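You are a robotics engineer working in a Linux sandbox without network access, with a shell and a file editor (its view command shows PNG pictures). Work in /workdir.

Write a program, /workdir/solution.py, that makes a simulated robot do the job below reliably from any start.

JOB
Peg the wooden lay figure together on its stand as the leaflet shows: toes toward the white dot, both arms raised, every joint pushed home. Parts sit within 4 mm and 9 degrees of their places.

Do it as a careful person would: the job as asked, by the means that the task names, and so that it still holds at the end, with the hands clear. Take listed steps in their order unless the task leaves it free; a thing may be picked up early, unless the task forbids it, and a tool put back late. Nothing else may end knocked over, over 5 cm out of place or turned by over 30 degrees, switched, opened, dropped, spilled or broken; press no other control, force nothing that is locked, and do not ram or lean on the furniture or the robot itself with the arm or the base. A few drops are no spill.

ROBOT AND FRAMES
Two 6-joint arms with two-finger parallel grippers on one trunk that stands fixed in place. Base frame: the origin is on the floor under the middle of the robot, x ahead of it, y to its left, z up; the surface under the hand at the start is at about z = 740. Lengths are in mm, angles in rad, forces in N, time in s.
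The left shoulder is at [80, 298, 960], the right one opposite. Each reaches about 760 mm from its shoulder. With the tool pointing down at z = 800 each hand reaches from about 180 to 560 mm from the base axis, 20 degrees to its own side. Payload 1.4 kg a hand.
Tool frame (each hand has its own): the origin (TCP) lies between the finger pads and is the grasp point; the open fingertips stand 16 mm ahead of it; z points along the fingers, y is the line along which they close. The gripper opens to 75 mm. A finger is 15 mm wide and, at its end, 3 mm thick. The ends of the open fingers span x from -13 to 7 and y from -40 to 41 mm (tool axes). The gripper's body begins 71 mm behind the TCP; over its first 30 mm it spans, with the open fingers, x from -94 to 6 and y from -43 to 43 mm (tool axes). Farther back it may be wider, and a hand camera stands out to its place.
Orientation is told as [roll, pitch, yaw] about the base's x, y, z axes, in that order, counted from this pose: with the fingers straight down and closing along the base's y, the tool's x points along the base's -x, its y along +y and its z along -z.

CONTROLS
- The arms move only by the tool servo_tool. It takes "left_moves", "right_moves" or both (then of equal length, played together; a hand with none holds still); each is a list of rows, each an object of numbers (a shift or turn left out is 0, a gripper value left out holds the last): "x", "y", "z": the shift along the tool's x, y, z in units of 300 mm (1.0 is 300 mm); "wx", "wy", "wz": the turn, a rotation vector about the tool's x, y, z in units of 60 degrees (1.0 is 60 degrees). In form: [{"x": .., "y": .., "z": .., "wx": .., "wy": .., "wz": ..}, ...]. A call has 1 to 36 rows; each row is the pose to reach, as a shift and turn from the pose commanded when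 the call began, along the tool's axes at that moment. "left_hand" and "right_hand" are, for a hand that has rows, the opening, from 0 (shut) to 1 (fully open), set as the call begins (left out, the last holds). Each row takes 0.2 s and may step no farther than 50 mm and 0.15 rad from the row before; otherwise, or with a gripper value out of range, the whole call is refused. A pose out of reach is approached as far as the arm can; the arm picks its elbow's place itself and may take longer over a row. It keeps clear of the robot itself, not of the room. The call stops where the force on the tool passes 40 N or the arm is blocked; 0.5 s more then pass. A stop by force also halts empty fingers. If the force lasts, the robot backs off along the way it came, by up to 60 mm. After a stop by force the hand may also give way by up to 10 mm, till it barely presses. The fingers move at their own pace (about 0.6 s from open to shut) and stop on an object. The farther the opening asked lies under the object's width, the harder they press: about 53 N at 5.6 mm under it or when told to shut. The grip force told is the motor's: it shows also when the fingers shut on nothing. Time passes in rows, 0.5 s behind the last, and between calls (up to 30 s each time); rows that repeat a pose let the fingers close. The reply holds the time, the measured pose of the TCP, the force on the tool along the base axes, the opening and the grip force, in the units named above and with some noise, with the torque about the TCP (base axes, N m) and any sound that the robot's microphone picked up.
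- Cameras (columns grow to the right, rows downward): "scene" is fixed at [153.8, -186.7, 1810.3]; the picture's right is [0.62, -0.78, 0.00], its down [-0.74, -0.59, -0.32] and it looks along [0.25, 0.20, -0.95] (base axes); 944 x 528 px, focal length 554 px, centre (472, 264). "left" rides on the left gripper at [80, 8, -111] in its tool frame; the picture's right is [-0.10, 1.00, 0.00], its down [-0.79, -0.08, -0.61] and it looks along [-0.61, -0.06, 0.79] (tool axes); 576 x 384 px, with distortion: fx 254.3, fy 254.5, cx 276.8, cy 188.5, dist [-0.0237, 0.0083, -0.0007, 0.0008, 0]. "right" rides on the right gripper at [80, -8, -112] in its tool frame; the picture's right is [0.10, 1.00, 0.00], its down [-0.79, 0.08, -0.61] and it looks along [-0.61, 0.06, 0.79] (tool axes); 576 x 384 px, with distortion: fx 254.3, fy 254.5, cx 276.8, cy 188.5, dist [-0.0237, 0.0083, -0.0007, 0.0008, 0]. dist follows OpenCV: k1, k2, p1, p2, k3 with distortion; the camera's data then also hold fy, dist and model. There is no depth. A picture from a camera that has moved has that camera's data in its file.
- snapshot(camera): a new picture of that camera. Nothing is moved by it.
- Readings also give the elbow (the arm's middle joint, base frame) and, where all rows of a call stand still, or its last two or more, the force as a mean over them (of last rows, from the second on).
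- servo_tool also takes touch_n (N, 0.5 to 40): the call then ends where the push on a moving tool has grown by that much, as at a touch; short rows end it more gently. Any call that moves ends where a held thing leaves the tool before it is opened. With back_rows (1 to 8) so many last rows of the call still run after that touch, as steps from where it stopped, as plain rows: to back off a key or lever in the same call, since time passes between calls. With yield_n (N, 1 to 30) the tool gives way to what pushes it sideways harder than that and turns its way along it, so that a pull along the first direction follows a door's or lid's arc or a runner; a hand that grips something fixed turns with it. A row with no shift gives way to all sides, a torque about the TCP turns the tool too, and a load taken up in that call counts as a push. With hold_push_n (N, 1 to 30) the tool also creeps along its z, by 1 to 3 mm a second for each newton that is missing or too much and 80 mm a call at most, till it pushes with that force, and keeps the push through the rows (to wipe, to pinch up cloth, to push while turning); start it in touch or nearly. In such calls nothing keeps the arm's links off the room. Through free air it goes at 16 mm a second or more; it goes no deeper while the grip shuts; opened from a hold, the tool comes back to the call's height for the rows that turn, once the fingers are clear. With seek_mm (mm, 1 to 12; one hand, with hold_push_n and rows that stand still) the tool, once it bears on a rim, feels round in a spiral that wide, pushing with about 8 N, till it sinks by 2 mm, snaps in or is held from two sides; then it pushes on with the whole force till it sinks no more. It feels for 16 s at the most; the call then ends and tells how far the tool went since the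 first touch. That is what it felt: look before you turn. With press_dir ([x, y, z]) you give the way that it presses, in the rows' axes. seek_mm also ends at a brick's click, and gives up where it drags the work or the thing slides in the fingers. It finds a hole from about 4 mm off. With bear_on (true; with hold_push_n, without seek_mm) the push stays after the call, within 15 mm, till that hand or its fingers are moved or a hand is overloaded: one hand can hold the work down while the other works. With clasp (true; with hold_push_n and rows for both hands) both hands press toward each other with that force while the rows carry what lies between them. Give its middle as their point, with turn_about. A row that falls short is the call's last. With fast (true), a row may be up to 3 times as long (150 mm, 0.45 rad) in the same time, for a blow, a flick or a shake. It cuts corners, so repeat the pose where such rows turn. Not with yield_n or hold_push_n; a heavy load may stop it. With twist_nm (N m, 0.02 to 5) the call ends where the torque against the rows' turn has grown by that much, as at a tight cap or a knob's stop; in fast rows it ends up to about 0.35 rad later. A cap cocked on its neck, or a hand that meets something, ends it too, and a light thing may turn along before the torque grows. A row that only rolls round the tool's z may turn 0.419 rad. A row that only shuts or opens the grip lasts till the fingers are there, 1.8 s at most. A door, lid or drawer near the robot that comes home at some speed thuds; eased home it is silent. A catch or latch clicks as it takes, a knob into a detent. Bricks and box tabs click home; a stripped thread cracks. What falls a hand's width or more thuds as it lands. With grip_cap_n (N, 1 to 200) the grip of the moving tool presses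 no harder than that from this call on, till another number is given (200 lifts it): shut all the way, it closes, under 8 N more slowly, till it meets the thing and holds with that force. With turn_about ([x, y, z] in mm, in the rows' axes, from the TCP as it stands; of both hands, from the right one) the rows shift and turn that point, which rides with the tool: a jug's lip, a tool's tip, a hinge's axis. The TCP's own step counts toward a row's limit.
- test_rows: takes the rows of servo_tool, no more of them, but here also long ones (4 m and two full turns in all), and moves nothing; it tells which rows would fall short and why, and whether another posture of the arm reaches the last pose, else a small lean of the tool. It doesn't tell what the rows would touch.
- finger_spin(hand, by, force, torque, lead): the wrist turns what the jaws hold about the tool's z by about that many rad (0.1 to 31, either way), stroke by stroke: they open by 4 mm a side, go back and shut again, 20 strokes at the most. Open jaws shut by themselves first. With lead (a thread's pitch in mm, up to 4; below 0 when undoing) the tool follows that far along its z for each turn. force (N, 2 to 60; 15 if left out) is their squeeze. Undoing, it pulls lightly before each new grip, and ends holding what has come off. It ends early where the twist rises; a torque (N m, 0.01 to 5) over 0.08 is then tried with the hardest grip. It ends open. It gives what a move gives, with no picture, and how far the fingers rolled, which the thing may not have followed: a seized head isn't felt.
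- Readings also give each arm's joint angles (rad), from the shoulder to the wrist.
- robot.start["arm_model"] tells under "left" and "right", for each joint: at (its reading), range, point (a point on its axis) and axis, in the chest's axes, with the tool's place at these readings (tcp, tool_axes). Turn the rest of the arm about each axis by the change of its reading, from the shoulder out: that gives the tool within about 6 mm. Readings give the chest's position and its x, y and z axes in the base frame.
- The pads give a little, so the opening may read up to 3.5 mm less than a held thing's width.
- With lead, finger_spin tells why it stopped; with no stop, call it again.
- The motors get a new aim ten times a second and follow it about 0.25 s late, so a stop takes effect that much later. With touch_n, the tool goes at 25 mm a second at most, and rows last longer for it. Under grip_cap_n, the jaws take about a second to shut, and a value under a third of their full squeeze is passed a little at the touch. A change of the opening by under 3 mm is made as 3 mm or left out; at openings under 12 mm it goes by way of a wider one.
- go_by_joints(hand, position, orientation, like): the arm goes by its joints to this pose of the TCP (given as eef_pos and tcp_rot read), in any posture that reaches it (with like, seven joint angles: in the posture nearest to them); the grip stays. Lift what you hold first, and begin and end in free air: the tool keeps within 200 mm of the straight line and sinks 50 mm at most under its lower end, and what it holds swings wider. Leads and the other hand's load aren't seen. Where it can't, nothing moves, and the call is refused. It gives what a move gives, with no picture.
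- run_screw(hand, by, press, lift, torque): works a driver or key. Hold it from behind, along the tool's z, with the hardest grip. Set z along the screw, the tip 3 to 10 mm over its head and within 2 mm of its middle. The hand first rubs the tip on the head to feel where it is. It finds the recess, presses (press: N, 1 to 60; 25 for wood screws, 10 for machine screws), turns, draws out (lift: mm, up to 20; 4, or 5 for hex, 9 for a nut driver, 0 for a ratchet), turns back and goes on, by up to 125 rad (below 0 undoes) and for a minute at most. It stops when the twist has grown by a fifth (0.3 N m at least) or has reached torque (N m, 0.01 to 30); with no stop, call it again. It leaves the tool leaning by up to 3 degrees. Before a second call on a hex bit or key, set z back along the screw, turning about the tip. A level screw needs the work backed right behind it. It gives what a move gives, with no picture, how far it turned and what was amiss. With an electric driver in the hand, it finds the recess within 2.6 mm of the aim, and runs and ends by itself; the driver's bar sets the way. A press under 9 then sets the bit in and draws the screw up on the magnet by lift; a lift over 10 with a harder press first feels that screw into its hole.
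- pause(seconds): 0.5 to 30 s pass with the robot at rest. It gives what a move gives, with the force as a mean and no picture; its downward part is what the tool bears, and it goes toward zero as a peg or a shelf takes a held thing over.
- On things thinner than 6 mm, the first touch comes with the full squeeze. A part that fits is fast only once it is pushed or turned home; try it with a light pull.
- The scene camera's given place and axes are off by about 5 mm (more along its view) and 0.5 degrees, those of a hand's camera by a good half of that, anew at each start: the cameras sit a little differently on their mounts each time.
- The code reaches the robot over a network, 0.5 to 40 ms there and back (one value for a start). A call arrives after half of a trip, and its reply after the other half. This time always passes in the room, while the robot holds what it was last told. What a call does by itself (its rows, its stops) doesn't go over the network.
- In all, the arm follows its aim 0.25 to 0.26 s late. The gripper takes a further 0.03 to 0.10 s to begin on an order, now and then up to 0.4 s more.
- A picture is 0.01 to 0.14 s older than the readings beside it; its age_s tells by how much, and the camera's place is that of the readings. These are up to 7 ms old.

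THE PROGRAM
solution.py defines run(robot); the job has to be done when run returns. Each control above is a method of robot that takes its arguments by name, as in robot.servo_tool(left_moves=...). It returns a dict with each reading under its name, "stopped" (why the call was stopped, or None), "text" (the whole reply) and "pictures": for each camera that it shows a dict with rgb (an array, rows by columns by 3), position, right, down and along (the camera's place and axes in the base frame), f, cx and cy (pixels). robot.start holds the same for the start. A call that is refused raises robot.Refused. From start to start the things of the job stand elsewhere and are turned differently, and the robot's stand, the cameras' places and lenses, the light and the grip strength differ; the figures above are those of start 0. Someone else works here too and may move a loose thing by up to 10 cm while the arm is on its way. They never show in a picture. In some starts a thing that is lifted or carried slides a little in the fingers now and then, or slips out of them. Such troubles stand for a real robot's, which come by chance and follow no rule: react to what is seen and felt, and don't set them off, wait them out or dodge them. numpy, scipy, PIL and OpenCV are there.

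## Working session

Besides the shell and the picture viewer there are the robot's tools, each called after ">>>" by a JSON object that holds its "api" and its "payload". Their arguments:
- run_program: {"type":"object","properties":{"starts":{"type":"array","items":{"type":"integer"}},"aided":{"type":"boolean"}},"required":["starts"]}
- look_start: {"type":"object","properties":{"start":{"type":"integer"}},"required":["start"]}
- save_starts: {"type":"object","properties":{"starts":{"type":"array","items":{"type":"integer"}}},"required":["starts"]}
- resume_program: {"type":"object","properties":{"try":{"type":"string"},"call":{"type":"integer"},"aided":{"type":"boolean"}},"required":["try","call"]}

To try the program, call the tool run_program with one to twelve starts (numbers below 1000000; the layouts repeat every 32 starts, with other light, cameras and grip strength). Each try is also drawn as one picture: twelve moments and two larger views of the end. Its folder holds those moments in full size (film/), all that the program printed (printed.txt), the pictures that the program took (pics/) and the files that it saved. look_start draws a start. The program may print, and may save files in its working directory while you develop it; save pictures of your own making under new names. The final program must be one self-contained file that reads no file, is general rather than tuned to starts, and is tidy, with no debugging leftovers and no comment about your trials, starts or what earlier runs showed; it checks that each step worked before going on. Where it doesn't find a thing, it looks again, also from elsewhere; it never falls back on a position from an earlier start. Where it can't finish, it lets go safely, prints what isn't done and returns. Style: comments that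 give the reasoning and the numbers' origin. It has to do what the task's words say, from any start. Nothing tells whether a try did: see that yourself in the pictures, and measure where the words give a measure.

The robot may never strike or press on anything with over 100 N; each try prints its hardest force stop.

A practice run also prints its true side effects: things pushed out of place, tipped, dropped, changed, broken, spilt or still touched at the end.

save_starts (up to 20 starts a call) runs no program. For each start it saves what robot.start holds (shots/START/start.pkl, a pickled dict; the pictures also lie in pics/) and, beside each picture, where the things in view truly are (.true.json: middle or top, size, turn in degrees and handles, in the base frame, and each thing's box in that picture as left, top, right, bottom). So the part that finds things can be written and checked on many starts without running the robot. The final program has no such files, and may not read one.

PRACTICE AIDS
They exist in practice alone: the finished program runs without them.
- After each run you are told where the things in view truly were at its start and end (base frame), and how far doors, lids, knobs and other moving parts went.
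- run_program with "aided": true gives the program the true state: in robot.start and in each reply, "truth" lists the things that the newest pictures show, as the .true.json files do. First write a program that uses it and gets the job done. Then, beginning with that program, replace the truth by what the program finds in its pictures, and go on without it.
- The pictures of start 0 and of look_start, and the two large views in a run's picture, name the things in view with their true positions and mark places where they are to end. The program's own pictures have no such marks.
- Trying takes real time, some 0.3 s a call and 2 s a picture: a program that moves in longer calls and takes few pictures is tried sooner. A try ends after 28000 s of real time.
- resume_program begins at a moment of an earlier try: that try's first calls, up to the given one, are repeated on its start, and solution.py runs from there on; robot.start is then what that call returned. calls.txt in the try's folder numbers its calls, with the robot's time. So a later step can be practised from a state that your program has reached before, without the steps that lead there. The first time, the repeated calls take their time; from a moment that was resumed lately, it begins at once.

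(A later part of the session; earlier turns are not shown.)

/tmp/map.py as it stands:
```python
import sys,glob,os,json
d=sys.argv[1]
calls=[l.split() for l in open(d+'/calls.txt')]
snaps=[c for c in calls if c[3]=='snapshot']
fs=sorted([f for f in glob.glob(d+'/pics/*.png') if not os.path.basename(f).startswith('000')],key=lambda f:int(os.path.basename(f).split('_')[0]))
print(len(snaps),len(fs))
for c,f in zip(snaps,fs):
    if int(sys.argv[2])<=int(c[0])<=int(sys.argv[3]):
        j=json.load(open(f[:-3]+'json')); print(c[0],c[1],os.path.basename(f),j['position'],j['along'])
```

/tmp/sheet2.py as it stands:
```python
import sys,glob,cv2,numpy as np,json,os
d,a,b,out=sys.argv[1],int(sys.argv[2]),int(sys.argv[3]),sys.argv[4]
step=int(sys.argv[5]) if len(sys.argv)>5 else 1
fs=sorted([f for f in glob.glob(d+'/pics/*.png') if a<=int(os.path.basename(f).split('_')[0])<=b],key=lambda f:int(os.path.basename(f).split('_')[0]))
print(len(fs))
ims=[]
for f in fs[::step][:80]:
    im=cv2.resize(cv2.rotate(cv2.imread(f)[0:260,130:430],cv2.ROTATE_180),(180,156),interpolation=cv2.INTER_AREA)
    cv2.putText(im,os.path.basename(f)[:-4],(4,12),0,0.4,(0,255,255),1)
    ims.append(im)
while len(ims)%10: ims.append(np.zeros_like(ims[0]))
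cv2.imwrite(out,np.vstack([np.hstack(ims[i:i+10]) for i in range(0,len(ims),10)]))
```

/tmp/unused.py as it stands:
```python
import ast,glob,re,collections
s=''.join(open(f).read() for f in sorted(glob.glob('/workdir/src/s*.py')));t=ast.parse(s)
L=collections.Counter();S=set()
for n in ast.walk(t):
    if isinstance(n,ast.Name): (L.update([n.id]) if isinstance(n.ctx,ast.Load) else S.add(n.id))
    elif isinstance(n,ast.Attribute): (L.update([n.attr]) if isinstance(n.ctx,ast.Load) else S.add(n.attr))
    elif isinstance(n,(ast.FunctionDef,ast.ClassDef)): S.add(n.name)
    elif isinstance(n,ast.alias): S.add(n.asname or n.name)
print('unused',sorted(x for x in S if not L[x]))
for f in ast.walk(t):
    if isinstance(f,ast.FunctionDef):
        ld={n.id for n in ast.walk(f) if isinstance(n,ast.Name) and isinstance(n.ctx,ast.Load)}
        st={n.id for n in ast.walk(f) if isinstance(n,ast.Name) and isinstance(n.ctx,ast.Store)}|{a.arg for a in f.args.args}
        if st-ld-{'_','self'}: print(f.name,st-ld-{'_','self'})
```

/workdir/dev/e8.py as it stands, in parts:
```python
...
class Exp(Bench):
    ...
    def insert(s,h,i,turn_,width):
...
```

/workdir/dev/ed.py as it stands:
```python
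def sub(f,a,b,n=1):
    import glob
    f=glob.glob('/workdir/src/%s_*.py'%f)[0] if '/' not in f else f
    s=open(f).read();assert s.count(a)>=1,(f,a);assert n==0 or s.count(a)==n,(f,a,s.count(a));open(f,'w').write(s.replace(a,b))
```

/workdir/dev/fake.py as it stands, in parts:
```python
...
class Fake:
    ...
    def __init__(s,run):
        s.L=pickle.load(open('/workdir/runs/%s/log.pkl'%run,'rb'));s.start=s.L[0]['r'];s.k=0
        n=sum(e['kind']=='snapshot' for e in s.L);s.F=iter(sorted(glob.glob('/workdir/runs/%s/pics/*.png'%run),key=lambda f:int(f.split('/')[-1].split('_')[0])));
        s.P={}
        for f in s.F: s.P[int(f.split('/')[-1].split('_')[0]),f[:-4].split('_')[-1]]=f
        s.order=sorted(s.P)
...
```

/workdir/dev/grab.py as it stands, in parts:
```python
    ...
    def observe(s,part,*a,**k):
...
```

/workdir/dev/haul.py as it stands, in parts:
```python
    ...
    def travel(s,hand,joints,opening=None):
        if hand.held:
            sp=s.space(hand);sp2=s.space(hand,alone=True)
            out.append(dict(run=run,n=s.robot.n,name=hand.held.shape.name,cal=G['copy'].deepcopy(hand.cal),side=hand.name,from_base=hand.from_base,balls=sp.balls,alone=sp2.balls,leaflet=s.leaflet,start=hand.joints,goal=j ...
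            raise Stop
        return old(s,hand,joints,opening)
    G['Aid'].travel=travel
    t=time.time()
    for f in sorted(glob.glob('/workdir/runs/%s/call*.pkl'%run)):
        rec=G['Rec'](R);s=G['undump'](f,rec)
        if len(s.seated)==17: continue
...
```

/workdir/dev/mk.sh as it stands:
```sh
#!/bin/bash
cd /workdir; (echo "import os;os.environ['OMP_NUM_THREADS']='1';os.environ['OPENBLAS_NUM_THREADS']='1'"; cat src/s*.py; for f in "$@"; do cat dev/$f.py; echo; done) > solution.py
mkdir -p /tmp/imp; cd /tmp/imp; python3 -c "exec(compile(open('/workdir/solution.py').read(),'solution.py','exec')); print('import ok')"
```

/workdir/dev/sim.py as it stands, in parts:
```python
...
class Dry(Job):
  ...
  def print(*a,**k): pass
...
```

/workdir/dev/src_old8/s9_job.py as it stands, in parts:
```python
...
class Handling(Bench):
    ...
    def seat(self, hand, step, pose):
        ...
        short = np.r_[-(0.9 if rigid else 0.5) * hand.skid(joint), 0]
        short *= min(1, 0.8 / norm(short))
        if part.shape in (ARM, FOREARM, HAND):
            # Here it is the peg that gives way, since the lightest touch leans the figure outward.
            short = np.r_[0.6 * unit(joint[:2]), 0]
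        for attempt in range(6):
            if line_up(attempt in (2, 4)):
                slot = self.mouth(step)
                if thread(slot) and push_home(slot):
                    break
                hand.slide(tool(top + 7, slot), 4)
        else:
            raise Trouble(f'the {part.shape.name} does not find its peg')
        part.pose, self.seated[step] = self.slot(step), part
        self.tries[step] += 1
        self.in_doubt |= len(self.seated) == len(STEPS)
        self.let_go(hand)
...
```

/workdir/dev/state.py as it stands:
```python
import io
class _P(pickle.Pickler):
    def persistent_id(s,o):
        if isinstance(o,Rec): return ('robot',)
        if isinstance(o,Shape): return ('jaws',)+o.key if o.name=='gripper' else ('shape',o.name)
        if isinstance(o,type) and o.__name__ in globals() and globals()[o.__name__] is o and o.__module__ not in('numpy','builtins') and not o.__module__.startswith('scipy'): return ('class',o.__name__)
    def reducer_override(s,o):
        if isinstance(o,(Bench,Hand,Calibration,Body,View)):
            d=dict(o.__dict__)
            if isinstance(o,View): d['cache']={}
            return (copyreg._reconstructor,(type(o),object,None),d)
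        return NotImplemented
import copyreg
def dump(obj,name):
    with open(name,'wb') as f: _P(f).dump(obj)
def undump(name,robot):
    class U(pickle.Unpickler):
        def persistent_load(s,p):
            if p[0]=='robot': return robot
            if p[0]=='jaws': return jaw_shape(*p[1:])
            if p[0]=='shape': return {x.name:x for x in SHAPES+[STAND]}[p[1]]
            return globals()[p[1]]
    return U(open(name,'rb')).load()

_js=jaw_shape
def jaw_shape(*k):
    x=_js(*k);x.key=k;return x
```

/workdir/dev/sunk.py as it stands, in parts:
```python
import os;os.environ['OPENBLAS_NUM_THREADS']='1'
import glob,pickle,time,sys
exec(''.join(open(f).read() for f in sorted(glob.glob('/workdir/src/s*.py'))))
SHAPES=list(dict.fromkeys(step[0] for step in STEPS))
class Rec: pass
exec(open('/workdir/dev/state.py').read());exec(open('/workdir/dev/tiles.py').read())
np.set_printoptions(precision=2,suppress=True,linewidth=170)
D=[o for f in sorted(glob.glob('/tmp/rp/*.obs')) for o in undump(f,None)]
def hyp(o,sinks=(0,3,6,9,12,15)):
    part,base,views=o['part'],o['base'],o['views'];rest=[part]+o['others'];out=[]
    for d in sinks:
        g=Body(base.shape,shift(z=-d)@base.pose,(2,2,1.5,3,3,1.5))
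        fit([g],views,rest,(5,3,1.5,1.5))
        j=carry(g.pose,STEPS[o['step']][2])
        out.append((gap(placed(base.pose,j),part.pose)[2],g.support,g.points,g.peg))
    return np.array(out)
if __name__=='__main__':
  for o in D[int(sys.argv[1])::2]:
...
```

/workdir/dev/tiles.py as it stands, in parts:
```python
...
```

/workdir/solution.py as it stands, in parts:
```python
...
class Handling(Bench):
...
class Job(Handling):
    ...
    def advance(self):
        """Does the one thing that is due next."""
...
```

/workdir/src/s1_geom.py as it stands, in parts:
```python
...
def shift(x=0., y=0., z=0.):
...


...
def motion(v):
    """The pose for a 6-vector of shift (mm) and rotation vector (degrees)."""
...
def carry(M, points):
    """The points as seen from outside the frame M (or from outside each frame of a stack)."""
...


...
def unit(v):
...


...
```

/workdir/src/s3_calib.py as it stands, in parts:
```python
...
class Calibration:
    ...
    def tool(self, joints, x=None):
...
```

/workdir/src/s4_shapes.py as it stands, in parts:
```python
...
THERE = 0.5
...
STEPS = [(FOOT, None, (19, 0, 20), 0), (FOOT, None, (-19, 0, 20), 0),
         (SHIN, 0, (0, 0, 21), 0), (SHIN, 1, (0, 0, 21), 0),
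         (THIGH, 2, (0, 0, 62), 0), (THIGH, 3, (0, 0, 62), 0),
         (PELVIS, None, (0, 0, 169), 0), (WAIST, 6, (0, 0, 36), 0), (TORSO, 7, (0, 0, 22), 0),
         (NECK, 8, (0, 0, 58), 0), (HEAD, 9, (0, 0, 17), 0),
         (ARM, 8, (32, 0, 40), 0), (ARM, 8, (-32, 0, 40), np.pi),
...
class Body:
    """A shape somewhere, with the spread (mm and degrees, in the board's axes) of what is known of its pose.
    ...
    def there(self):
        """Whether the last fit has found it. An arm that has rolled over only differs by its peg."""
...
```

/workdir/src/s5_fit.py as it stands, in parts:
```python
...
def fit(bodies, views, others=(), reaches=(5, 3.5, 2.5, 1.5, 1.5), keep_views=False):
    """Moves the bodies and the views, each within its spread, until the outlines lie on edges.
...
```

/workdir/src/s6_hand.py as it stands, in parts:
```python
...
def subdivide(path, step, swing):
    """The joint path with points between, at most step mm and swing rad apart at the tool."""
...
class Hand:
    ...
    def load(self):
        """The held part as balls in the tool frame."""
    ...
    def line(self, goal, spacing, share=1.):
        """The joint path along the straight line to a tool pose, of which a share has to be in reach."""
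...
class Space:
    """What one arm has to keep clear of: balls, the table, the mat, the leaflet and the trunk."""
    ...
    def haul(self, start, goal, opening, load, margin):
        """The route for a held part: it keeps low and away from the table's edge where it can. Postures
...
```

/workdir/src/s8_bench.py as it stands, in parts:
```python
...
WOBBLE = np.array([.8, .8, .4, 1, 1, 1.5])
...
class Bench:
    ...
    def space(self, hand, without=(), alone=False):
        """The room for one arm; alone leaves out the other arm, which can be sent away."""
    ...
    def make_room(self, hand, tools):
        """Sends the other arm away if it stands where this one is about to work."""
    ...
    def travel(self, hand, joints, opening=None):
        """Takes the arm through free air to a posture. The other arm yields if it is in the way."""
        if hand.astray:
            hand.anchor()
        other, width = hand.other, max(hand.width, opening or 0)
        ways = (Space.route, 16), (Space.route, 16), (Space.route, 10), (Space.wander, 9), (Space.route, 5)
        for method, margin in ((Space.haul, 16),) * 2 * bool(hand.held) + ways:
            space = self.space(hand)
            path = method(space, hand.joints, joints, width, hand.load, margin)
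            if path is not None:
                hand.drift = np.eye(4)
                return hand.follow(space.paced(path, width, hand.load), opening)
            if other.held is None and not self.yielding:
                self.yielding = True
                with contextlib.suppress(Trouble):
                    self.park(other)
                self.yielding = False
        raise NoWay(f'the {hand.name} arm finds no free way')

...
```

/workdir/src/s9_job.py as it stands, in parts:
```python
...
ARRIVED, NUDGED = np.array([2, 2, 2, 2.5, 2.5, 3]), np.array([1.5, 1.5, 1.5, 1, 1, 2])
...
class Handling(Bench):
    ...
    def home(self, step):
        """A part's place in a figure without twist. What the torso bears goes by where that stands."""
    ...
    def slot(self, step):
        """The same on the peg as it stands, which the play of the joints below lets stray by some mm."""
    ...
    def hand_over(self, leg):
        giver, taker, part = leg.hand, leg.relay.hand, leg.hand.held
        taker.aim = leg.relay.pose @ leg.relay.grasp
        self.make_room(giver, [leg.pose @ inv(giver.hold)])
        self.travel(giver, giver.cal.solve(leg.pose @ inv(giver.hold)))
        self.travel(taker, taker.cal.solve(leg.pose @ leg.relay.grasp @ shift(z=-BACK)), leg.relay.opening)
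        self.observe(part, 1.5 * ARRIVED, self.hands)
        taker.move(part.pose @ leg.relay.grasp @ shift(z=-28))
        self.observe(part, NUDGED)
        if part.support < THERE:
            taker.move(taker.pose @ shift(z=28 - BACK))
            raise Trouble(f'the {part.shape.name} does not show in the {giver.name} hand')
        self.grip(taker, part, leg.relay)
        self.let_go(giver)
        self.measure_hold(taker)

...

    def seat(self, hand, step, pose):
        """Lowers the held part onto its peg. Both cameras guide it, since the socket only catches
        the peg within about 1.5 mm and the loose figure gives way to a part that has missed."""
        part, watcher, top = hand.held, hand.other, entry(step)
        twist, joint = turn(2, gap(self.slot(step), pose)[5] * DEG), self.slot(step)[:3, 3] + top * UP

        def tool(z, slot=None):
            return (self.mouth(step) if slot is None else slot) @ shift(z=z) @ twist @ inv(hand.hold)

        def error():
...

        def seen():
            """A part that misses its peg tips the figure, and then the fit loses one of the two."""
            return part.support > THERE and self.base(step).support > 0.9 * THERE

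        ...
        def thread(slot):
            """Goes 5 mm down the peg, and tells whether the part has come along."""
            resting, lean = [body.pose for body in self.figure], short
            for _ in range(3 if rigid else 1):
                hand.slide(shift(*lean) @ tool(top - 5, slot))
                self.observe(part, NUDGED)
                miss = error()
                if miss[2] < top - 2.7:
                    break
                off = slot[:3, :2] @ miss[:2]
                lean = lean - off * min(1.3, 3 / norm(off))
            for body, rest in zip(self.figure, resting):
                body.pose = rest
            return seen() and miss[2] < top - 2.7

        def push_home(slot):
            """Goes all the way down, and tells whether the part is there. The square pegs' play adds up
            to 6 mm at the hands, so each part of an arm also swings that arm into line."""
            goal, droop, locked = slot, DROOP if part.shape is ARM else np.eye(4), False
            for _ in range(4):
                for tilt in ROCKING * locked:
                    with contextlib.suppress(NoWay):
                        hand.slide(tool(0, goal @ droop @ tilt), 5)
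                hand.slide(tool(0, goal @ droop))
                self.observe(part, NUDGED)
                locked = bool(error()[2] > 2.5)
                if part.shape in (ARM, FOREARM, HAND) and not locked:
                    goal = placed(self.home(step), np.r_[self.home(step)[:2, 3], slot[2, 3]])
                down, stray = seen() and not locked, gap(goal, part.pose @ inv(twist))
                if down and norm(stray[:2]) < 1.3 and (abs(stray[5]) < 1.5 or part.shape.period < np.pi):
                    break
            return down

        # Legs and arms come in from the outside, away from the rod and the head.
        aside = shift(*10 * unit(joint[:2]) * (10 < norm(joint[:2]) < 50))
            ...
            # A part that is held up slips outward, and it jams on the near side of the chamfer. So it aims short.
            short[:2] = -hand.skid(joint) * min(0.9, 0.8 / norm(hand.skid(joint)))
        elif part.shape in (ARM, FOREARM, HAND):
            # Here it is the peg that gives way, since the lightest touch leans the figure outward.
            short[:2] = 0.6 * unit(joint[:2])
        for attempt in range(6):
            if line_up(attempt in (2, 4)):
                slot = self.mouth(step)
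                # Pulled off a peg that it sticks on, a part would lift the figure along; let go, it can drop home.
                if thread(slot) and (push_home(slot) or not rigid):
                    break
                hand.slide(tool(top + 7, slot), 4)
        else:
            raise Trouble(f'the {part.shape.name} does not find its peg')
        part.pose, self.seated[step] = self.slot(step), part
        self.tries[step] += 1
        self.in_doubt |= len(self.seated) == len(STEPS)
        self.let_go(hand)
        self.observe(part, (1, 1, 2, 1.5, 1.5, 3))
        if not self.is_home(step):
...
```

```bash
cd /workdir && python3 - <<'E'
exec(open('dev/ed.py').read())
sub('s9','''    def seat(self, hand, step, pose):
''','''    def sunk(self, step, part, views):
        """How far a part that has missed its peg presses the loose figure down. A slim limb's outline
        fits fairly well at the wrong height too, so it is fitted anew from lower places."""
        base, seat = self.base(step), STEPS[step][2]
        others = [part] + [body for body in self.figure if body is not base]
        best, most = base, base.support + 0.08
        for depth in (3, 7, 11, 15, 19) if base is not self.stand else ():
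            lower = Body(base.shape, shift(z=-depth) @ base.pose, (2, 2, 2.5, 4, 4, 1.5))
            if most < 0.95:
                fit([lower], views, others, (5, 3, 1.5, 1.5))
            if lower.support > max(most, THERE):
                best, most = lower, lower.support
        return carry(base.pose, seat)[2] - carry(best.pose, seat)[2]

    def seat(self, hand, step, pose):
''')
sub('s9','''        def seen():
''','''        def height():
            """Looks how high the part stands over its seat."""
            views = self.observe(part, NUDGED)
            return error()[2] + self.sunk(step, part, list(views.values()))

        def seen():
''')
sub('s9','''                self.observe(part, NUDGED)
                miss = error()
                if miss[2] < top - 2.7:
                    break
                off = slot[:3, :2] @ miss[:2]
''','''                threaded = height() < top - 2.7
                if threaded:
                    break
                off = slot[:3, :2] @ error()[:2]
''')
sub('s9','return seen() and miss[2] < top - 2.7','return seen() and threaded')
sub('s9','''            """Goes all the way down, and tells whether the part is there. The square pegs' play adds up
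            to 6 mm at the hands, so each part of an arm also swings that arm into line."""''','''            """Goes all the way down, and tells whether the part may be let go. The square pegs' play adds
            up to 6 mm at the hands, so each part of an arm also swings that arm into line."""''')
sub('s9','''                self.observe(part, NUDGED)
                locked = bool(error()[2] > 2.5)
''','''                rise = height()
                if rise > top - 2.7 and not rigid:
                    return False
                locked = bool(rise > 2.5)
''')
sub('s9','''                    break
            return down
''','''                    break
            # Pulled off a peg that it sticks on, a part would lift the figure along; let go, it can drop home.
            return down or not rigid
''')
sub('s9','''                # Pulled off a peg that it sticks on, a part would lift the figure along; let go, it can drop home.
                if thread(slot) and (push_home(slot) or not rigid):''','''                if thread(slot) and push_home(slot):''')
E
grep -n "^THERE" src/*.py; cat > dev/sunk2.py <<'E'
exec(open('/workdir/dev/sunk.py').read().split("if __name__")[0])
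class J(Handling):
    def __init__(s,o,base): s.b=base;s.o=o;s.stand=o['others'][0]
    def base(s,step): return s.b
    figure=property(lambda s:s.o['others']+[s.b])
rng=np.random.default_rng(0);res=collections.defaultdict(list);t=time.time()
for o in D[int(sys.argv[1])::2]:
    k=o['step'];b=o['base'];x=J(o,b).sunk(k,o['part'],o['views'])
    if x: print('REAL',o['run'][-2:],o['n'],k,'z %.1f'%o['z'],'s %.2f'%b.support,b.points,'sunk %.1f'%x)
    if k>=11:
      for up in (4.5,12,17):
        j=carry(b.pose,STEPS[k][2]);T=shift(*j)@motion(np.r_[rng.normal(0,.7,2),up,unit(rng.normal(0,1,2))*up*.3,0])@shift(*-j)
        g=Body(b.shape,T@b.pose,WOBBLE);fit([g],o['views'],[o['part']]+o['others'],(5,3,1.5,1.5))
        left=carry(g.pose,STEPS[k][2])[2]-j[2];x=J(o,g).sunk(k,o['part'],o['views'])
        res[b.shape.name,up].append((left,g.support,left-x))
for k,v in res.items():
    v=np.array(v);print(k,len(v),'left %.1f support %.2f, seen %d; after: %d off by >2, of them seen %d'%(v[:,0].mean(),v[:,1].mean(),(v[:,1]>.9*THERE).sum(),(abs(v[:,2])>2).sum(),((abs(v[:,2])>2)&(v[:,1]>.9*THERE)).sum()))
print(time.time()-t)
E
python3 dev/sunk2.py 0 > /tmp/h0.txt 2>&1 & cd /workdir; python3 dev/sunk2.py 1 > /tmp/h1.txt 2>&1; wait; cat /tmp/h0.txt /tmp/h1.txt
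```

```text
src/s4_shapes.py:9:THERE = 0.5
REAL 18 429 8 z 12.0 s 0.78 59 sunk 0.3
REAL 18 812 15 z -3.3 s 0.74 69 sunk 3.8
REAL 26 688 11 z 13.2 s 0.60 136 sunk 1.5
('torso', 4.5) 21 left 4.1 support 0.27, seen 1; after: 0 off by >2, of them seen 0
('torso', 12) 21 left 11.9 support 0.13, seen 0; after: 0 off by >2, of them seen 0
('torso', 17) 21 left 16.8 support 0.07, seen 0; after: 0 off by >2, of them seen 0
('arm', 4.5) 17 left 4.1 support 0.16, seen 0; after: 0 off by >2, of them seen 0
('arm', 12) 17 left 12.2 support 0.15, seen 0; after: 0 off by >2, of them seen 0
('arm', 17) 17 left 16.8 support 0.16, seen 0; after: 0 off by >2, of them seen 0
('forearm', 4.5) 22 left 3.9 support 0.59, seen 21; after: 1 off by >2, of them seen 0
('forearm', 12) 22 left 11.9 support 0.30, seen 0; after: 1 off by >2, of them seen 0
('forearm', 17) 22 left 16.9 support 0.22, seen 0; after: 1 off by >2, of them seen 0
31.032623291015625
REAL 19 688 12 z 0.0 s 0.78 123 sunk 0.2
REAL 19 786 16 z 0.9 s 0.80 93 sunk 0.3
REAL 23 524 11 z -0.6 s 0.53 139 sunk 2.9
REAL 24 658 12 z 0.8 s 0.67 133 sunk 1.7
('torso', 4.5) 23 left 4.0 support 0.28, seen 1; after: 0 off by >2, of them seen 0
('torso', 12) 23 left 11.9 support 0.10, seen 0; after: 2 off by >2, of them seen 0
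('torso', 17) 23 left 16.8 support 0.07, seen 0; after: 1 off by >2, of them seen 0
('arm', 4.5) 18 left 3.9 support 0.17, seen 0; after: 0 off by >2, of them seen 0
('arm', 12) 18 left 12.3 support 0.18, seen 0; after: 0 off by >2, of them seen 0
('arm', 17) 18 left 16.8 support 0.19, seen 0; after: 0 off by >2, of them seen 0
('forearm', 4.5) 22 left 3.8 support 0.63, seen 22; after: 0 off by >2, of them seen 0
('forearm', 12) 22 left 11.9 support 0.33, seen 0; after: 0 off by >2, of them seen 0
('forearm', 17) 22 left 16.9 support 0.24, seen 0; after: 0 off by >2, of them seen 0
32.99747586250305
```

```bash
cd /workdir && python3 - <<'E'
exec(open('dev/ed.py').read())
sub('s8','''        for method, margin in ((Space.haul, 16),) * 2 * bool(hand.held) + ways:
''','''        if hand.held:
            # A held part takes no detour for the other arm's sake.
            ways = (Space.haul, 16), *ways
            path = self.space(hand, alone=True).haul(hand.joints, joints, width, hand.load, 16)
            if path is not None:
                with contextlib.suppress(NoWay):
                    self.make_room(hand, hand.cal.tool(subdivide(path, 25, 0.1)))
        for method, margin in ways:
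''')
E
sed -n '/    def travel/,/finds no free way/p' src/s8_bench.py; sed -n '/^def peril/,/^class Space/p;/    def haul/,/    def wander/p' src/s6_hand.py; sed -n '/^def subdivide/,/^class/p' src/s6_hand.py; python3 /tmp/unused.py; awk 'length>120' src/*.py
```

```text
    def travel(self, hand, joints, opening=None):
        """Takes the arm through free air to a posture. The other arm yields if it is in the way."""
        if hand.astray:
            hand.anchor()
        other, width = hand.other, max(hand.width, opening or 0)
        ways = (Space.route, 16), (Space.route, 16), (Space.route, 10), (Space.wander, 9), (Space.route, 5)
        if hand.held:
            # A held part takes no detour for the other arm's sake.
            ways = (Space.haul, 16), *ways
            path = self.space(hand, alone=True).haul(hand.joints, joints, width, hand.load, 16)
            if path is not None:
                with contextlib.suppress(NoWay):
                    self.make_room(hand, hand.cal.tool(subdivide(path, 25, 0.1)))
        for method, margin in ways:
            space = self.space(hand)
            path = method(space, hand.joints, joints, width, hand.load, margin)
            if path is not None:
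                hand.drift = np.eye(4)
                return hand.follow(space.paced(path, width, hand.load), opening)
            if other.held is None and not self.yielding:
                self.yielding = True
                with contextlib.suppress(Trouble):
                    self.park(other)
                self.yielding = False
        raise NoWay(f'the {hand.name} arm finds no free way')
def peril(points):
    """Roughly the chance that a part is lost if it falls from there. It bounces by a quarter of its
    height on average; the table ends 40 mm beyond the mat, and the arms' reach 140 mm behind it."""
    inside = -box_distance(points[..., :2], MAT_LOW - 40, MAT_HIGH + (140, 40))
    return np.exp(-np.maximum(inside, 0) / (12 + 0.25 * np.maximum(points[..., 2], 0)))


class Space:
    def haul(self, start, goal, opening, load, margin):
        """The route for a held part: it keeps low and away from the table's edge where it can. Postures
        around both ends and over the mat make a road map, from which blocked roads are struck one by one."""
        cal, random = self.hand.cal, np.random.default_rng(0)
        shares = random.choice([0, .5, 1, 1], 600)
        tools = cal.tool(start + np.outer(shares, goal - start))
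        places = carry(tools, random.normal((0, 0, -20), 45, (len(tools), 1, 3)))[:, 0]
        # Of each three, one stays near an end or the middle, one lies below there, and one before the stand.
        places[1::3, 2] -= random.random(200) * np.maximum(places[1::3, 2] - 120, 0)
        places[2::3] = random.uniform((-150, -220, 120), (0, 220, 200), (200, 3))
        nodes = cal.solve(placed(tools, places))
        nodes = nodes[(slack(nodes) > 0.03) & (places[:, 2] > min(tools[:, 2, 3].min(), 120))]
        nodes = np.r_[[start, goal], nodes[self.clearance(nodes, opening, load) > margin + 4][:80]]
        between = np.array([(1 - t) * nodes[:, None] + t * nodes for t in (.1, .3, .5, .7, .9)])
        # A road costs by its length and its peril, and each corner as much as 0.3 rad of safe road.
        costs = cdist(nodes * SWEEP, nodes * SWEEP) * (0.04 + peril(cal.tool(between)[..., :3, 3]).mean(0)) + 0.012
        free = functools.cache(lambda *road: self.free(nodes[list(road)], opening, load, margin))
        for _ in range(1000):
            onward, path = dijkstra(costs, indices=1, return_predecessors=True)[1], [0]
            if onward[0] < 0:
                break
            while path[-1] != 1:
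                path.append(onward[path[-1]])
            blocked = next((road for road in itertools.pairwise(path) if not free(*road)), None)
            if blocked is None:
                return nodes[path]
            costs[blocked] = costs[blocked[::-1]] = np.inf
        return None

    def wander(self, start, goal, opening, load, margin):
def subdivide(path, step, swing):
    """The joint path with points between, at most step mm and swing rad apart at the tool."""
    path = np.asarray(path)
    out = [path[:1]]
    for a, b in zip(path[:-1], path[1:]):
        tools = forward(np.linspace(a, b, 9))
        moves = gap(tools[:-1], tools[1:])
        size = max(8 * norm(moves[:, :3]).max() / step, 8 * norm(moves[:, 3:]).max() * DEG / swing,
                   abs(b - a).max() / (1.3 * swing))
        out.append(np.linspace(a, b, int(np.ceil(max(size, 1))) + 1)[1:])
    return np.concatenate(out)


class Hand:
unused ['_']
```

```bash
cd /workdir && dev/mk.sh rec state tiles aid cfg && cp solution.py /tmp/new_dev.py && cat > /tmp/smoke.py <<'E'
import sys;sys.path.insert(0,'/workdir/dev')
from fake import *
import time,traceback
run=sys.argv[1]
os.makedirs('/tmp/rp/s'+run,exist_ok=True);os.chdir('/tmp/rp/s'+run)
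G={'__name__':'sol'};exec(compile(open('/tmp/new_dev.py').read(),'sol','exec'),G)
G['dump']=lambda *a:0;G['tile']=lambda *a:0;G['flush']=lambda *a:0
R=Fake(run)
for f in sorted(glob.glob('/workdir/runs/%s/call*.pkl'%run))[-12:]:
    rec=G['Rec'](R);s=G['undump'](f,rec);n=len(s.seated);t=time.time()
    l,r=s.hands;l.other,r.other=r,l
    R.k=rec.n=s.n;R.Q=[k for k in R.order if k[0]>0][sum(e['kind']=='snapshot' for e in R.L[:s.n+1]):]
    try: s.advance();print(f[-8:],n,'->',len(s.seated),'%.0fs'%(time.time()-t),flush=True)
    except (AssertionError,G['Trouble']) as e: print(f[-8:],n,repr(e)[:80],flush=True)
    except Exception: traceback.print_exc()
E
python3 /tmp/smoke.py 035_start23 > /tmp/h0.txt 2>&1 & cd /workdir; python3 /tmp/smoke.py 035_start25 > /tmp/h1.txt 2>&1; wait; cat /tmp/h0.txt /tmp/h1.txt
```

```text
import ok
0390.pkl 8 -> 9 6s
0420.pkl 9 -> 10 6s
0448.pkl 10 -> 11 3s
0474.pkl 11 -> 12 7s
0503.pkl 12 Slipped('the arm has left the right hand')
0528.pkl 13 -> 12 3s
0548.pkl 12 AssertionError((577, 'servo_tool', 'snapshot'))
0594.pkl 13 -> 14 6s
0621.pkl 14 -> 15 5s
0650.pkl 15 -> 16 16s
0687.pkl 16 AssertionError((699, 'servo_tool', 'snapshot'))
0713.pkl 17 -> 17 3s
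0406.pkl 8 -> 9 6s
0433.pkl 9 -> 10 5s
0472.pkl 10 -> 10 1s
0474.pkl 10 -> 10 3s
0491.pkl 10 AssertionError((503, 'servo_tool', 'snapshot'))
0524.pkl 11 -> 12 14s
0553.pkl 12 AssertionError((576, 'servo_tool', 'snapshot'))
0599.pkl 13 AssertionError((625, 'servo_tool', 'snapshot'))
0633.pkl 14 AssertionError((684, 'servo_tool', 'snapshot'))
0712.pkl 15 -> 16 8s
0749.pkl 16 AssertionError((763, 'snapshot', 'servo_tool'))
0799.pkl 17 -> 17 2s
```

```bash
cd /workdir && cat src/s*.py > solution.py && cp -r src dev/src_old10 && cd /tmp/imp && python3 -c "exec(compile(open('/workdir/solution.py').read(),'solution.py','exec')); print('import ok')"
```

```text
import ok
```

>>> {"api": "run_program", "payload": {"starts": [132,133,134,135,136,137]}}

```text
start 132: the program ran to its end; ended at 1246 s after 874 calls; force stops 0; side effects: none; picture: runs/039_start132/film.png
truly, at the start (base frame, mm): figure foot middle [358.0, 265.0, 767.0], turned 59.0 degrees; figure foot middle [460.0, -185.0, 767.0], turned 144.0 degrees; figure shin middle [590.0, 338.0, 777.0], turned 54.0 degrees; figure shin middle [447.0, -91.0, 788.0], turned 148.0 degrees; figure thigh middle [366.0, 432.0, 790.0], turned 62.0 degrees; figure thigh middle [341.0, 27.0, 790.0], turned -3.0 degrees; figure pelvis middle [252.0, -28.0, 775.0], turned 171.0 degrees; figure waist ball middle [347.0, -200.0, 768.0], turned 2.0 degrees; figure torso middle [417.0, 350.0, 786.0], turned -169.0 degrees; figure neck middle [588.0, 279.0, 754.0], turned -43.0 degrees; figure head middle [333.0, -30.0, 773.0], turned 24.0 degrees; figure arm middle [267.0, 301.0, 766.0], turned -87.0 degrees; figure arm middle [296.0, -270.0, 766.0], turned 55.0 degrees; figure forearm middle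 [570.0, 453.0, 768.0], turned -170.0 degrees; figure forearm middle [384.0, -141.0, 779.0], turned 103.0 degrees; figure hand middle [593.0, 386.0, 746.0], turned 85.0 degrees
truly, at the end (base frame, mm): figure foot middle [444.0, 99.0, 787.0], turned -90.0 degrees; figure foot middle [444.0, 61.0, 787.0], turned -90.0 degrees; figure shin middle [458.0, 99.0, 829.0], turned 22.0 degrees; figure shin middle [458.0, 61.0, 829.0], turned -136.0 degrees; figure thigh middle [458.0, 99.0, 893.0], turned 28.0 degrees; figure thigh middle [458.0, 61.0, 893.0], turned 29.0 degrees; figure pelvis middle [458.0, 80.0, 944.0], turned -91.0 degrees; figure waist ball middle [458.0, 80.0, 973.0], turned -90.0 degrees; figure torso middle [458.0, 80.0, 1013.0], turned 90.0 degrees; figure neck middle [458.0, 80.0, 1050.0], turned -133.0 degrees; figure head middle [458.0, 80.0, 1075.0], turned 33.0 degrees; figure arm middle [458.0, 21.0, 1032.0], turned -90.0 degrees; figure arm middle [458.0, 138.0, 1032.0], turned 90.0 degrees; figure forearm middle [458.0, 166.0, 1062.0], turned 169.0 degrees; figure forearm middle [458.0, -6.0, 1062.0], turned 96.0 degrees; figure hand middle [458.0, -6.0, 1096.0], turned 90.0 degrees
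Not done, or not seen to be home: arm, forearm.

start 133: the program ran to its end; ended at 1213 s after 750 calls; force stops 0; side effects: none; picture: runs/039_start133/film.png
truly, at the start (base frame, mm): figure foot middle [300.0, 51.0, 767.0], turned -104.0 degrees; figure foot middle [226.0, -250.0, 767.0], turned -164.0 degrees; figure shin middle [318.0, 116.0, 788.0], turned -105.0 degrees; figure shin middle [329.0, -419.0, 788.0], turned -174.0 degrees; figure thigh middle [427.0, 249.0, 790.0], turned 70.0 degrees; figure thigh middle [426.0, -401.0, 790.0], turned -104.0 degrees; figure pelvis middle [207.0, -109.0, 775.0], turned 84.0 degrees; figure waist ball middle [389.0, -188.0, 768.0], turned 5.0 degrees; figure torso middle [567.0, 239.0, 759.0], turned -91.0 degrees; figure neck middle [414.0, 124.0, 765.0], turned -163.0 degrees; figure head middle [461.0, -225.0, 773.0], turned 113.0 degrees; figure arm middle [341.0, 194.0, 766.0], turned -34.0 degrees; figure arm middle [269.0, -395.0, 766.0], turned -105.0 degrees; figure forearm middle [525.0, 1.0, 768.0], turned -99.0 degrees; figure forearm middle [310.0, -124.0, 779.0], turned 127.0 degrees; figure hand middle [534.0, 57.0, 758.0], turned 73.0 degrees
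truly, at the end (base frame, mm): figure foot middle [394.0, -89.0, 787.0], turned -90.0 degrees; figure foot middle [394.0, -50.0, 787.0], turned -92.0 degrees; figure shin middle [408.0, -51.0, 829.0], turned -104.0 degrees; figure shin middle [408.0, -89.0, 829.0], turned -123.0 degrees; figure thigh middle [408.0, -51.0, 893.0], turned -103.0 degrees; figure thigh middle [408.0, -89.0, 893.0], turned -78.0 degrees; figure pelvis middle [408.0, -70.0, 944.0], turned 90.0 degrees; figure waist ball middle [408.0, -70.0, 973.0], turned -90.0 degrees; figure torso middle [408.0, -70.0, 1013.0], turned -90.0 degrees; figure neck middle [408.0, -70.0, 1050.0], turned -151.0 degrees; figure head middle [408.0, -71.0, 1075.0], turned 36.0 degrees; figure arm middle [408.0, -129.0, 1032.0], turned -90.0 degrees; figure arm middle [408.0, -12.0, 1032.0], turned 90.0 degrees; figure forearm middle [408.0, 16.0, 1062.0], turned -8.0 degrees; figure forearm middle [408.0, -156.0, 1062.0], turned 38.0 degrees; figure hand middle [408.0, 16.0, 1096.0], turned 90.0 degrees
Setback: the neck has left the right hand.
The figure is complete.

start 134: the program ran to its end; ended at 1327 s after 921 calls; force stops 0; side effects: none; picture: runs/039_start134/film.png
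truly, at the start (base frame, mm): figure foot middle [333.0, 408.0, 767.0], turned 93.0 degrees; figure foot middle [418.0, -295.0, 767.0], turned 15.0 degrees; figure shin middle [419.0, 317.0, 788.0], turned 95.0 degrees; figure shin middle [365.0, -16.0, 788.0], turned -1.0 degrees; figure thigh middle [412.0, -216.0, 790.0], turned 150.0 degrees; figure pelvis middle [201.0, 145.0, 775.0], turned 95.0 degrees; figure waist ball middle [270.0, 65.0, 768.0], turned 5.0 degrees; figure torso middle [492.0, 445.0, 786.0], turned -74.0 degrees; figure neck middle [343.0, 357.0, 765.0], turned 176.0 degrees; figure head middle [411.0, -94.0, 773.0], turned -13.0 degrees; figure arm middle [339.0, 296.0, 766.0], turned -107.0 degrees; figure arm middle [377.0, -163.0, 766.0], turned 178.0 degrees; figure forearm middle [404.0, 276.0, 779.0], turned 40.0 degrees; figure forearm middle [215.0, 26.0, 779.0], turned 107.0 degrees; figure hand middle [546.0, 284.0, 758.0], turned -54.0 degrees; figure hand middle [308.0, -265.0, 769.0], turned 61.0 degrees
truly, at the end (base frame, mm): figure foot middle [394.0, 62.0, 787.0], turned -91.0 degrees; figure foot middle [394.0, 100.0, 787.0], turned -91.0 degrees; figure shin middle [408.0, 100.0, 829.0], turned 47.0 degrees; figure shin middle [408.0, 62.0, 829.0], turned -49.0 degrees; figure thigh middle [408.0, 100.0, 893.0], turned 5.0 degrees; figure thigh middle [408.0, 61.0, 893.0], turned 154.0 degrees; figure pelvis middle [407.0, 80.0, 944.0], turned 90.0 degrees; figure waist ball middle [407.0, 80.0, 973.0], turned -90.0 degrees; figure torso middle [407.0, 80.0, 1013.0], turned 89.0 degrees; figure neck middle [407.0, 80.0, 1050.0], turned 43.0 degrees; figure head middle [407.0, 80.0, 1075.0], turned 43.0 degrees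; figure arm middle [408.0, 139.0, 1033.0], turned 89.0 degrees; figure arm middle [407.0, 21.0, 1032.0], turned -91.0 degrees; figure forearm middle [406.0, -6.0, 1062.0], turned 78.0 degrees; figure forearm middle [408.0, 166.0, 1063.0], turned -132.0 degrees; figure hand middle [408.0, 167.0, 1097.0], turned -95.0 degrees
Setback: the foot does not find its peg.
The figure is complete.

start 135: the program ran to its end; ended at 881 s after 663 calls; force stops 0; side effects: none; picture: runs/039_start135/film.png
truly, at the start (base frame, mm): figure foot middle [511.0, 154.0, 767.0], turned -156.0 degrees; figure foot middle [488.0, -299.0, 767.0], turned -3.0 degrees; figure shin middle [629.0, 72.0, 777.0], turned 105.0 degrees; figure shin middle [575.0, -125.0, 788.0], turned -104.0 degrees; figure thigh middle [436.0, 129.0, 790.0], turned -93.0 degrees; figure thigh middle [562.0, -333.0, 790.0], turned 136.0 degrees; figure pelvis middle [324.0, 48.0, 775.0], turned -47.0 degrees; figure waist ball middle [408.0, -48.0, 768.0], turned -52.0 degrees; figure torso middle [430.0, 194.0, 786.0], turned 154.0 degrees; figure neck middle [353.0, 250.0, 765.0], turned -74.0 degrees; figure head middle [550.0, -278.0, 773.0], turned 2.0 degrees; figure arm middle [348.0, 342.0, 766.0], turned -24.0 degrees; figure arm middle [371.0, -365.0, 766.0], turned 131.0 degrees; figure forearm middle [643.0, 220.0, 768.0], turned -98.0 degrees; figure forearm middle [464.0, -393.0, 779.0], turned -10.0 degrees; figure hand middle [379.0, -300.0, 769.0], turned 96.0 degrees
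truly, at the end (base frame, mm): figure foot middle [494.0, -39.0, 787.0], turned -90.0 degrees; figure foot middle [494.0, -1.0, 787.0], turned -90.0 degrees; figure shin middle [508.0, -1.0, 829.0], turned 42.0 degrees; figure shin middle [508.0, -39.0, 829.0], turned -9.0 degrees; figure thigh middle [508.0, -1.0, 893.0], turned 177.0 degrees; figure thigh middle [509.0, -39.0, 893.0], turned 155.0 degrees; figure pelvis middle [508.0, -20.0, 944.0], turned -88.0 degrees; figure waist ball middle [508.0, -20.0, 973.0], turned -180.0 degrees; figure torso middle [508.0, -20.0, 1013.0], turned 90.0 degrees; figure neck middle [508.0, -20.0, 1050.0], turned -34.0 degrees; figure head middle [508.0, -20.0, 1075.0], turned -45.0 degrees; figure arm middle [508.0, 38.0, 1032.0], turned 90.0 degrees; figure arm middle [509.0, -79.0, 1032.0], turned -90.0 degrees; figure forearm middle [508.0, 66.0, 1062.0], turned -145.0 degrees; figure forearm middle [508.0, -106.0, 1062.0], turned -3.0 degrees; figure hand middle [508.0, 67.0, 1096.0], turned 87.0 degrees
The figure is complete.

start 136: the program ran to its end; ended at 1639 s after 994 calls; force stops 0; side effects: none; picture: runs/039_start136/film.png
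truly, at the start (base frame, mm): figure foot middle [478.0, 429.0, 767.0], turned 164.0 degrees; figure foot middle [551.0, -237.0, 767.0], turned 8.0 degrees; figure shin middle [674.0, 187.0, 777.0], turned 48.0 degrees; figure shin middle [472.0, -149.0, 788.0], turned -77.0 degrees; figure thigh middle [359.0, 252.0, 790.0], turned 12.0 degrees; figure thigh middle [469.0, -70.0, 790.0], turned 122.0 degrees; figure pelvis middle [354.0, 123.0, 775.0], turned -89.0 degrees; figure waist ball middle [362.0, -72.0, 768.0], turned 30.0 degrees; figure torso middle [690.0, 340.0, 775.0], turned -90.0 degrees; figure neck middle [371.0, 420.0, 765.0], turned -91.0 degrees; figure head middle [444.0, 47.0, 773.0], turned -170.0 degrees; figure arm middle [392.0, 365.0, 766.0], turned -34.0 degrees; figure arm middle [420.0, -220.0, 766.0], turned 32.0 degrees; figure forearm middle [610.0, 181.0, 779.0], turned 158.0 degrees; figure forearm middle [704.0, 96.0, 768.0], turned 121.0 degrees; figure hand middle [521.0, 432.0, 769.0], turned 75.0 degrees
truly, at the end (base frame, mm): figure foot middle [544.0, 99.0, 787.0], turned -90.0 degrees; figure foot middle [544.0, 61.0, 787.0], turned -90.0 degrees; figure shin middle [558.0, 99.0, 829.0], turned -46.0 degrees; figure shin middle [558.0, 61.0, 829.0], turned 4.0 degrees; figure thigh middle [559.0, 61.0, 893.0], turned 27.0 degrees; figure thigh middle [558.0, 99.0, 893.0], turned 66.0 degrees; figure pelvis middle [558.0, 80.0, 944.0], turned 90.0 degrees; figure waist ball middle [558.0, 80.0, 973.0], turned 89.0 degrees; figure torso middle [558.0, 80.0, 1013.0], turned -91.0 degrees; figure neck middle [558.0, 80.0, 1050.0], turned -170.0 degrees; figure head middle [558.0, 80.0, 1075.0], turned -165.0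 degrees; figure arm middle [557.0, 22.0, 1032.0], turned -91.0 degrees; figure arm middle [559.0, 139.0, 1032.0], turned 89.0 degrees; figure forearm middle [559.0, 166.0, 1062.0], turned 175.0 degrees; figure forearm middle [557.0, -6.0, 1062.0], turned -7.0 degrees; figure hand middle [559.0, 166.0, 1096.0], turned 87.0 degrees
Setback: the left arm does not reach.
Setback: the arm does not show in its place.
Setback: the left arm does not reach.
Setback: the hand has left the left hand.
The figure is complete.

start 137: the program ran to its end; ended at 1006 s after 767 calls; force stops 0; side effects: none; picture: runs/039_start137/film.png
truly, at the start (base frame, mm): figure foot middle [492.0, 223.0, 767.0], turned -110.0 degrees; figure foot middle [387.0, -105.0, 767.0], turned 37.0 degrees; figure shin middle [587.0, 118.0, 777.0], turned -55.0 degrees; figure shin middle [548.0, 30.0, 788.0], turned -84.0 degrees; figure thigh middle [427.0, 400.0, 790.0], turned -64.0 degrees; figure thigh middle [286.0, -313.0, 790.0], turned -19.0 degrees; figure pelvis middle [225.0, -182.0, 772.0], turned 16.0 degrees; figure waist ball middle [279.0, -27.0, 768.0], turned 116.0 degrees; figure torso middle [521.0, 373.0, 786.0], turned -75.0 degrees; figure neck middle [602.0, 264.0, 754.0], turned -98.0 degrees; figure head middle [420.0, -302.0, 773.0], turned 165.0 degrees; figure arm middle [346.0, 378.0, 766.0], turned -166.0 degrees; figure arm middle [324.0, -140.0, 766.0], turned -109.0 degrees; figure forearm middle [474.0, 138.0, 779.0], turned -135.0 degrees; figure forearm middle [338.0, 27.0, 779.0], turned 114.0 degrees; figure hand middle [501.0, 300.0, 769.0], turned 87.0 degrees
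truly, at the end (base frame, mm): figure foot middle [444.0, 49.0, 787.0], turned -91.0 degrees; figure foot middle [444.0, 11.0, 787.0], turned -90.0 degrees; figure shin middle [458.0, 49.0, 829.0], turned -110.0 degrees; figure shin middle [458.0, 11.0, 829.0], turned -77.0 degrees; figure thigh middle [458.0, 49.0, 893.0], turned -130.0 degrees; figure thigh middle [458.0, 11.0, 893.0], turned 13.0 degrees; figure pelvis middle [458.0, 30.0, 944.0], turned 89.0 degrees; figure waist ball middle [458.0, 30.0, 973.0], turned 89.0 degrees; figure torso middle [459.0, 30.0, 1013.0], turned -90.0 degrees; figure neck middle [458.0, 30.0, 1050.0], turned -56.0 degrees; figure head middle [458.0, 30.0, 1075.0], turned 144.0 degrees; figure arm middle [459.0, 89.0, 1032.0], turned 89.0 degrees; figure arm middle [458.0, -28.0, 1033.0], turned -90.0 degrees; figure forearm middle [459.0, 116.0, 1062.0], turned -154.0 degrees; figure forearm middle [458.0, -56.0, 1063.0], turned 153.0 degrees; figure hand middle [459.0, 117.0, 1096.0], turned 92.0 degrees
The figure is complete.
```

```bash
cd /workdir && cat > /tmp/ends.py <<'E'
import glob,os,cv2,numpy as np,json,sys
rows=[]
for s in sys.argv[2:]:
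    d=f'runs/{sys.argv[1]}_start{s}'
    fs=sorted(glob.glob(d+'/pics/*.png'),key=lambda f:int(os.path.basename(f).split('_')[0]))
    ims=[]
    for f in fs[-9:]:
        j=json.load(open(f[:-3]+'json'))
        if j['position'][2]>1030:
            im=cv2.rotate(cv2.imread(f),cv2.ROTATE_180)[150:384,40:540]
            cv2.putText(im,f'{s} '+os.path.basename(f),(4,14),0,0.5,(0,255,255),1); ims.append(im)
    ims=(ims[-3:]+[np.zeros_like(ims[0])]*3)[:3]
    rows.append(np.hstack(ims))
cv2.imwrite('v/ends.jpg',np.vstack(rows))
E
python3 /tmp/ends.py 039 132 133 134 135 136 137
```

```text
(no output)
```

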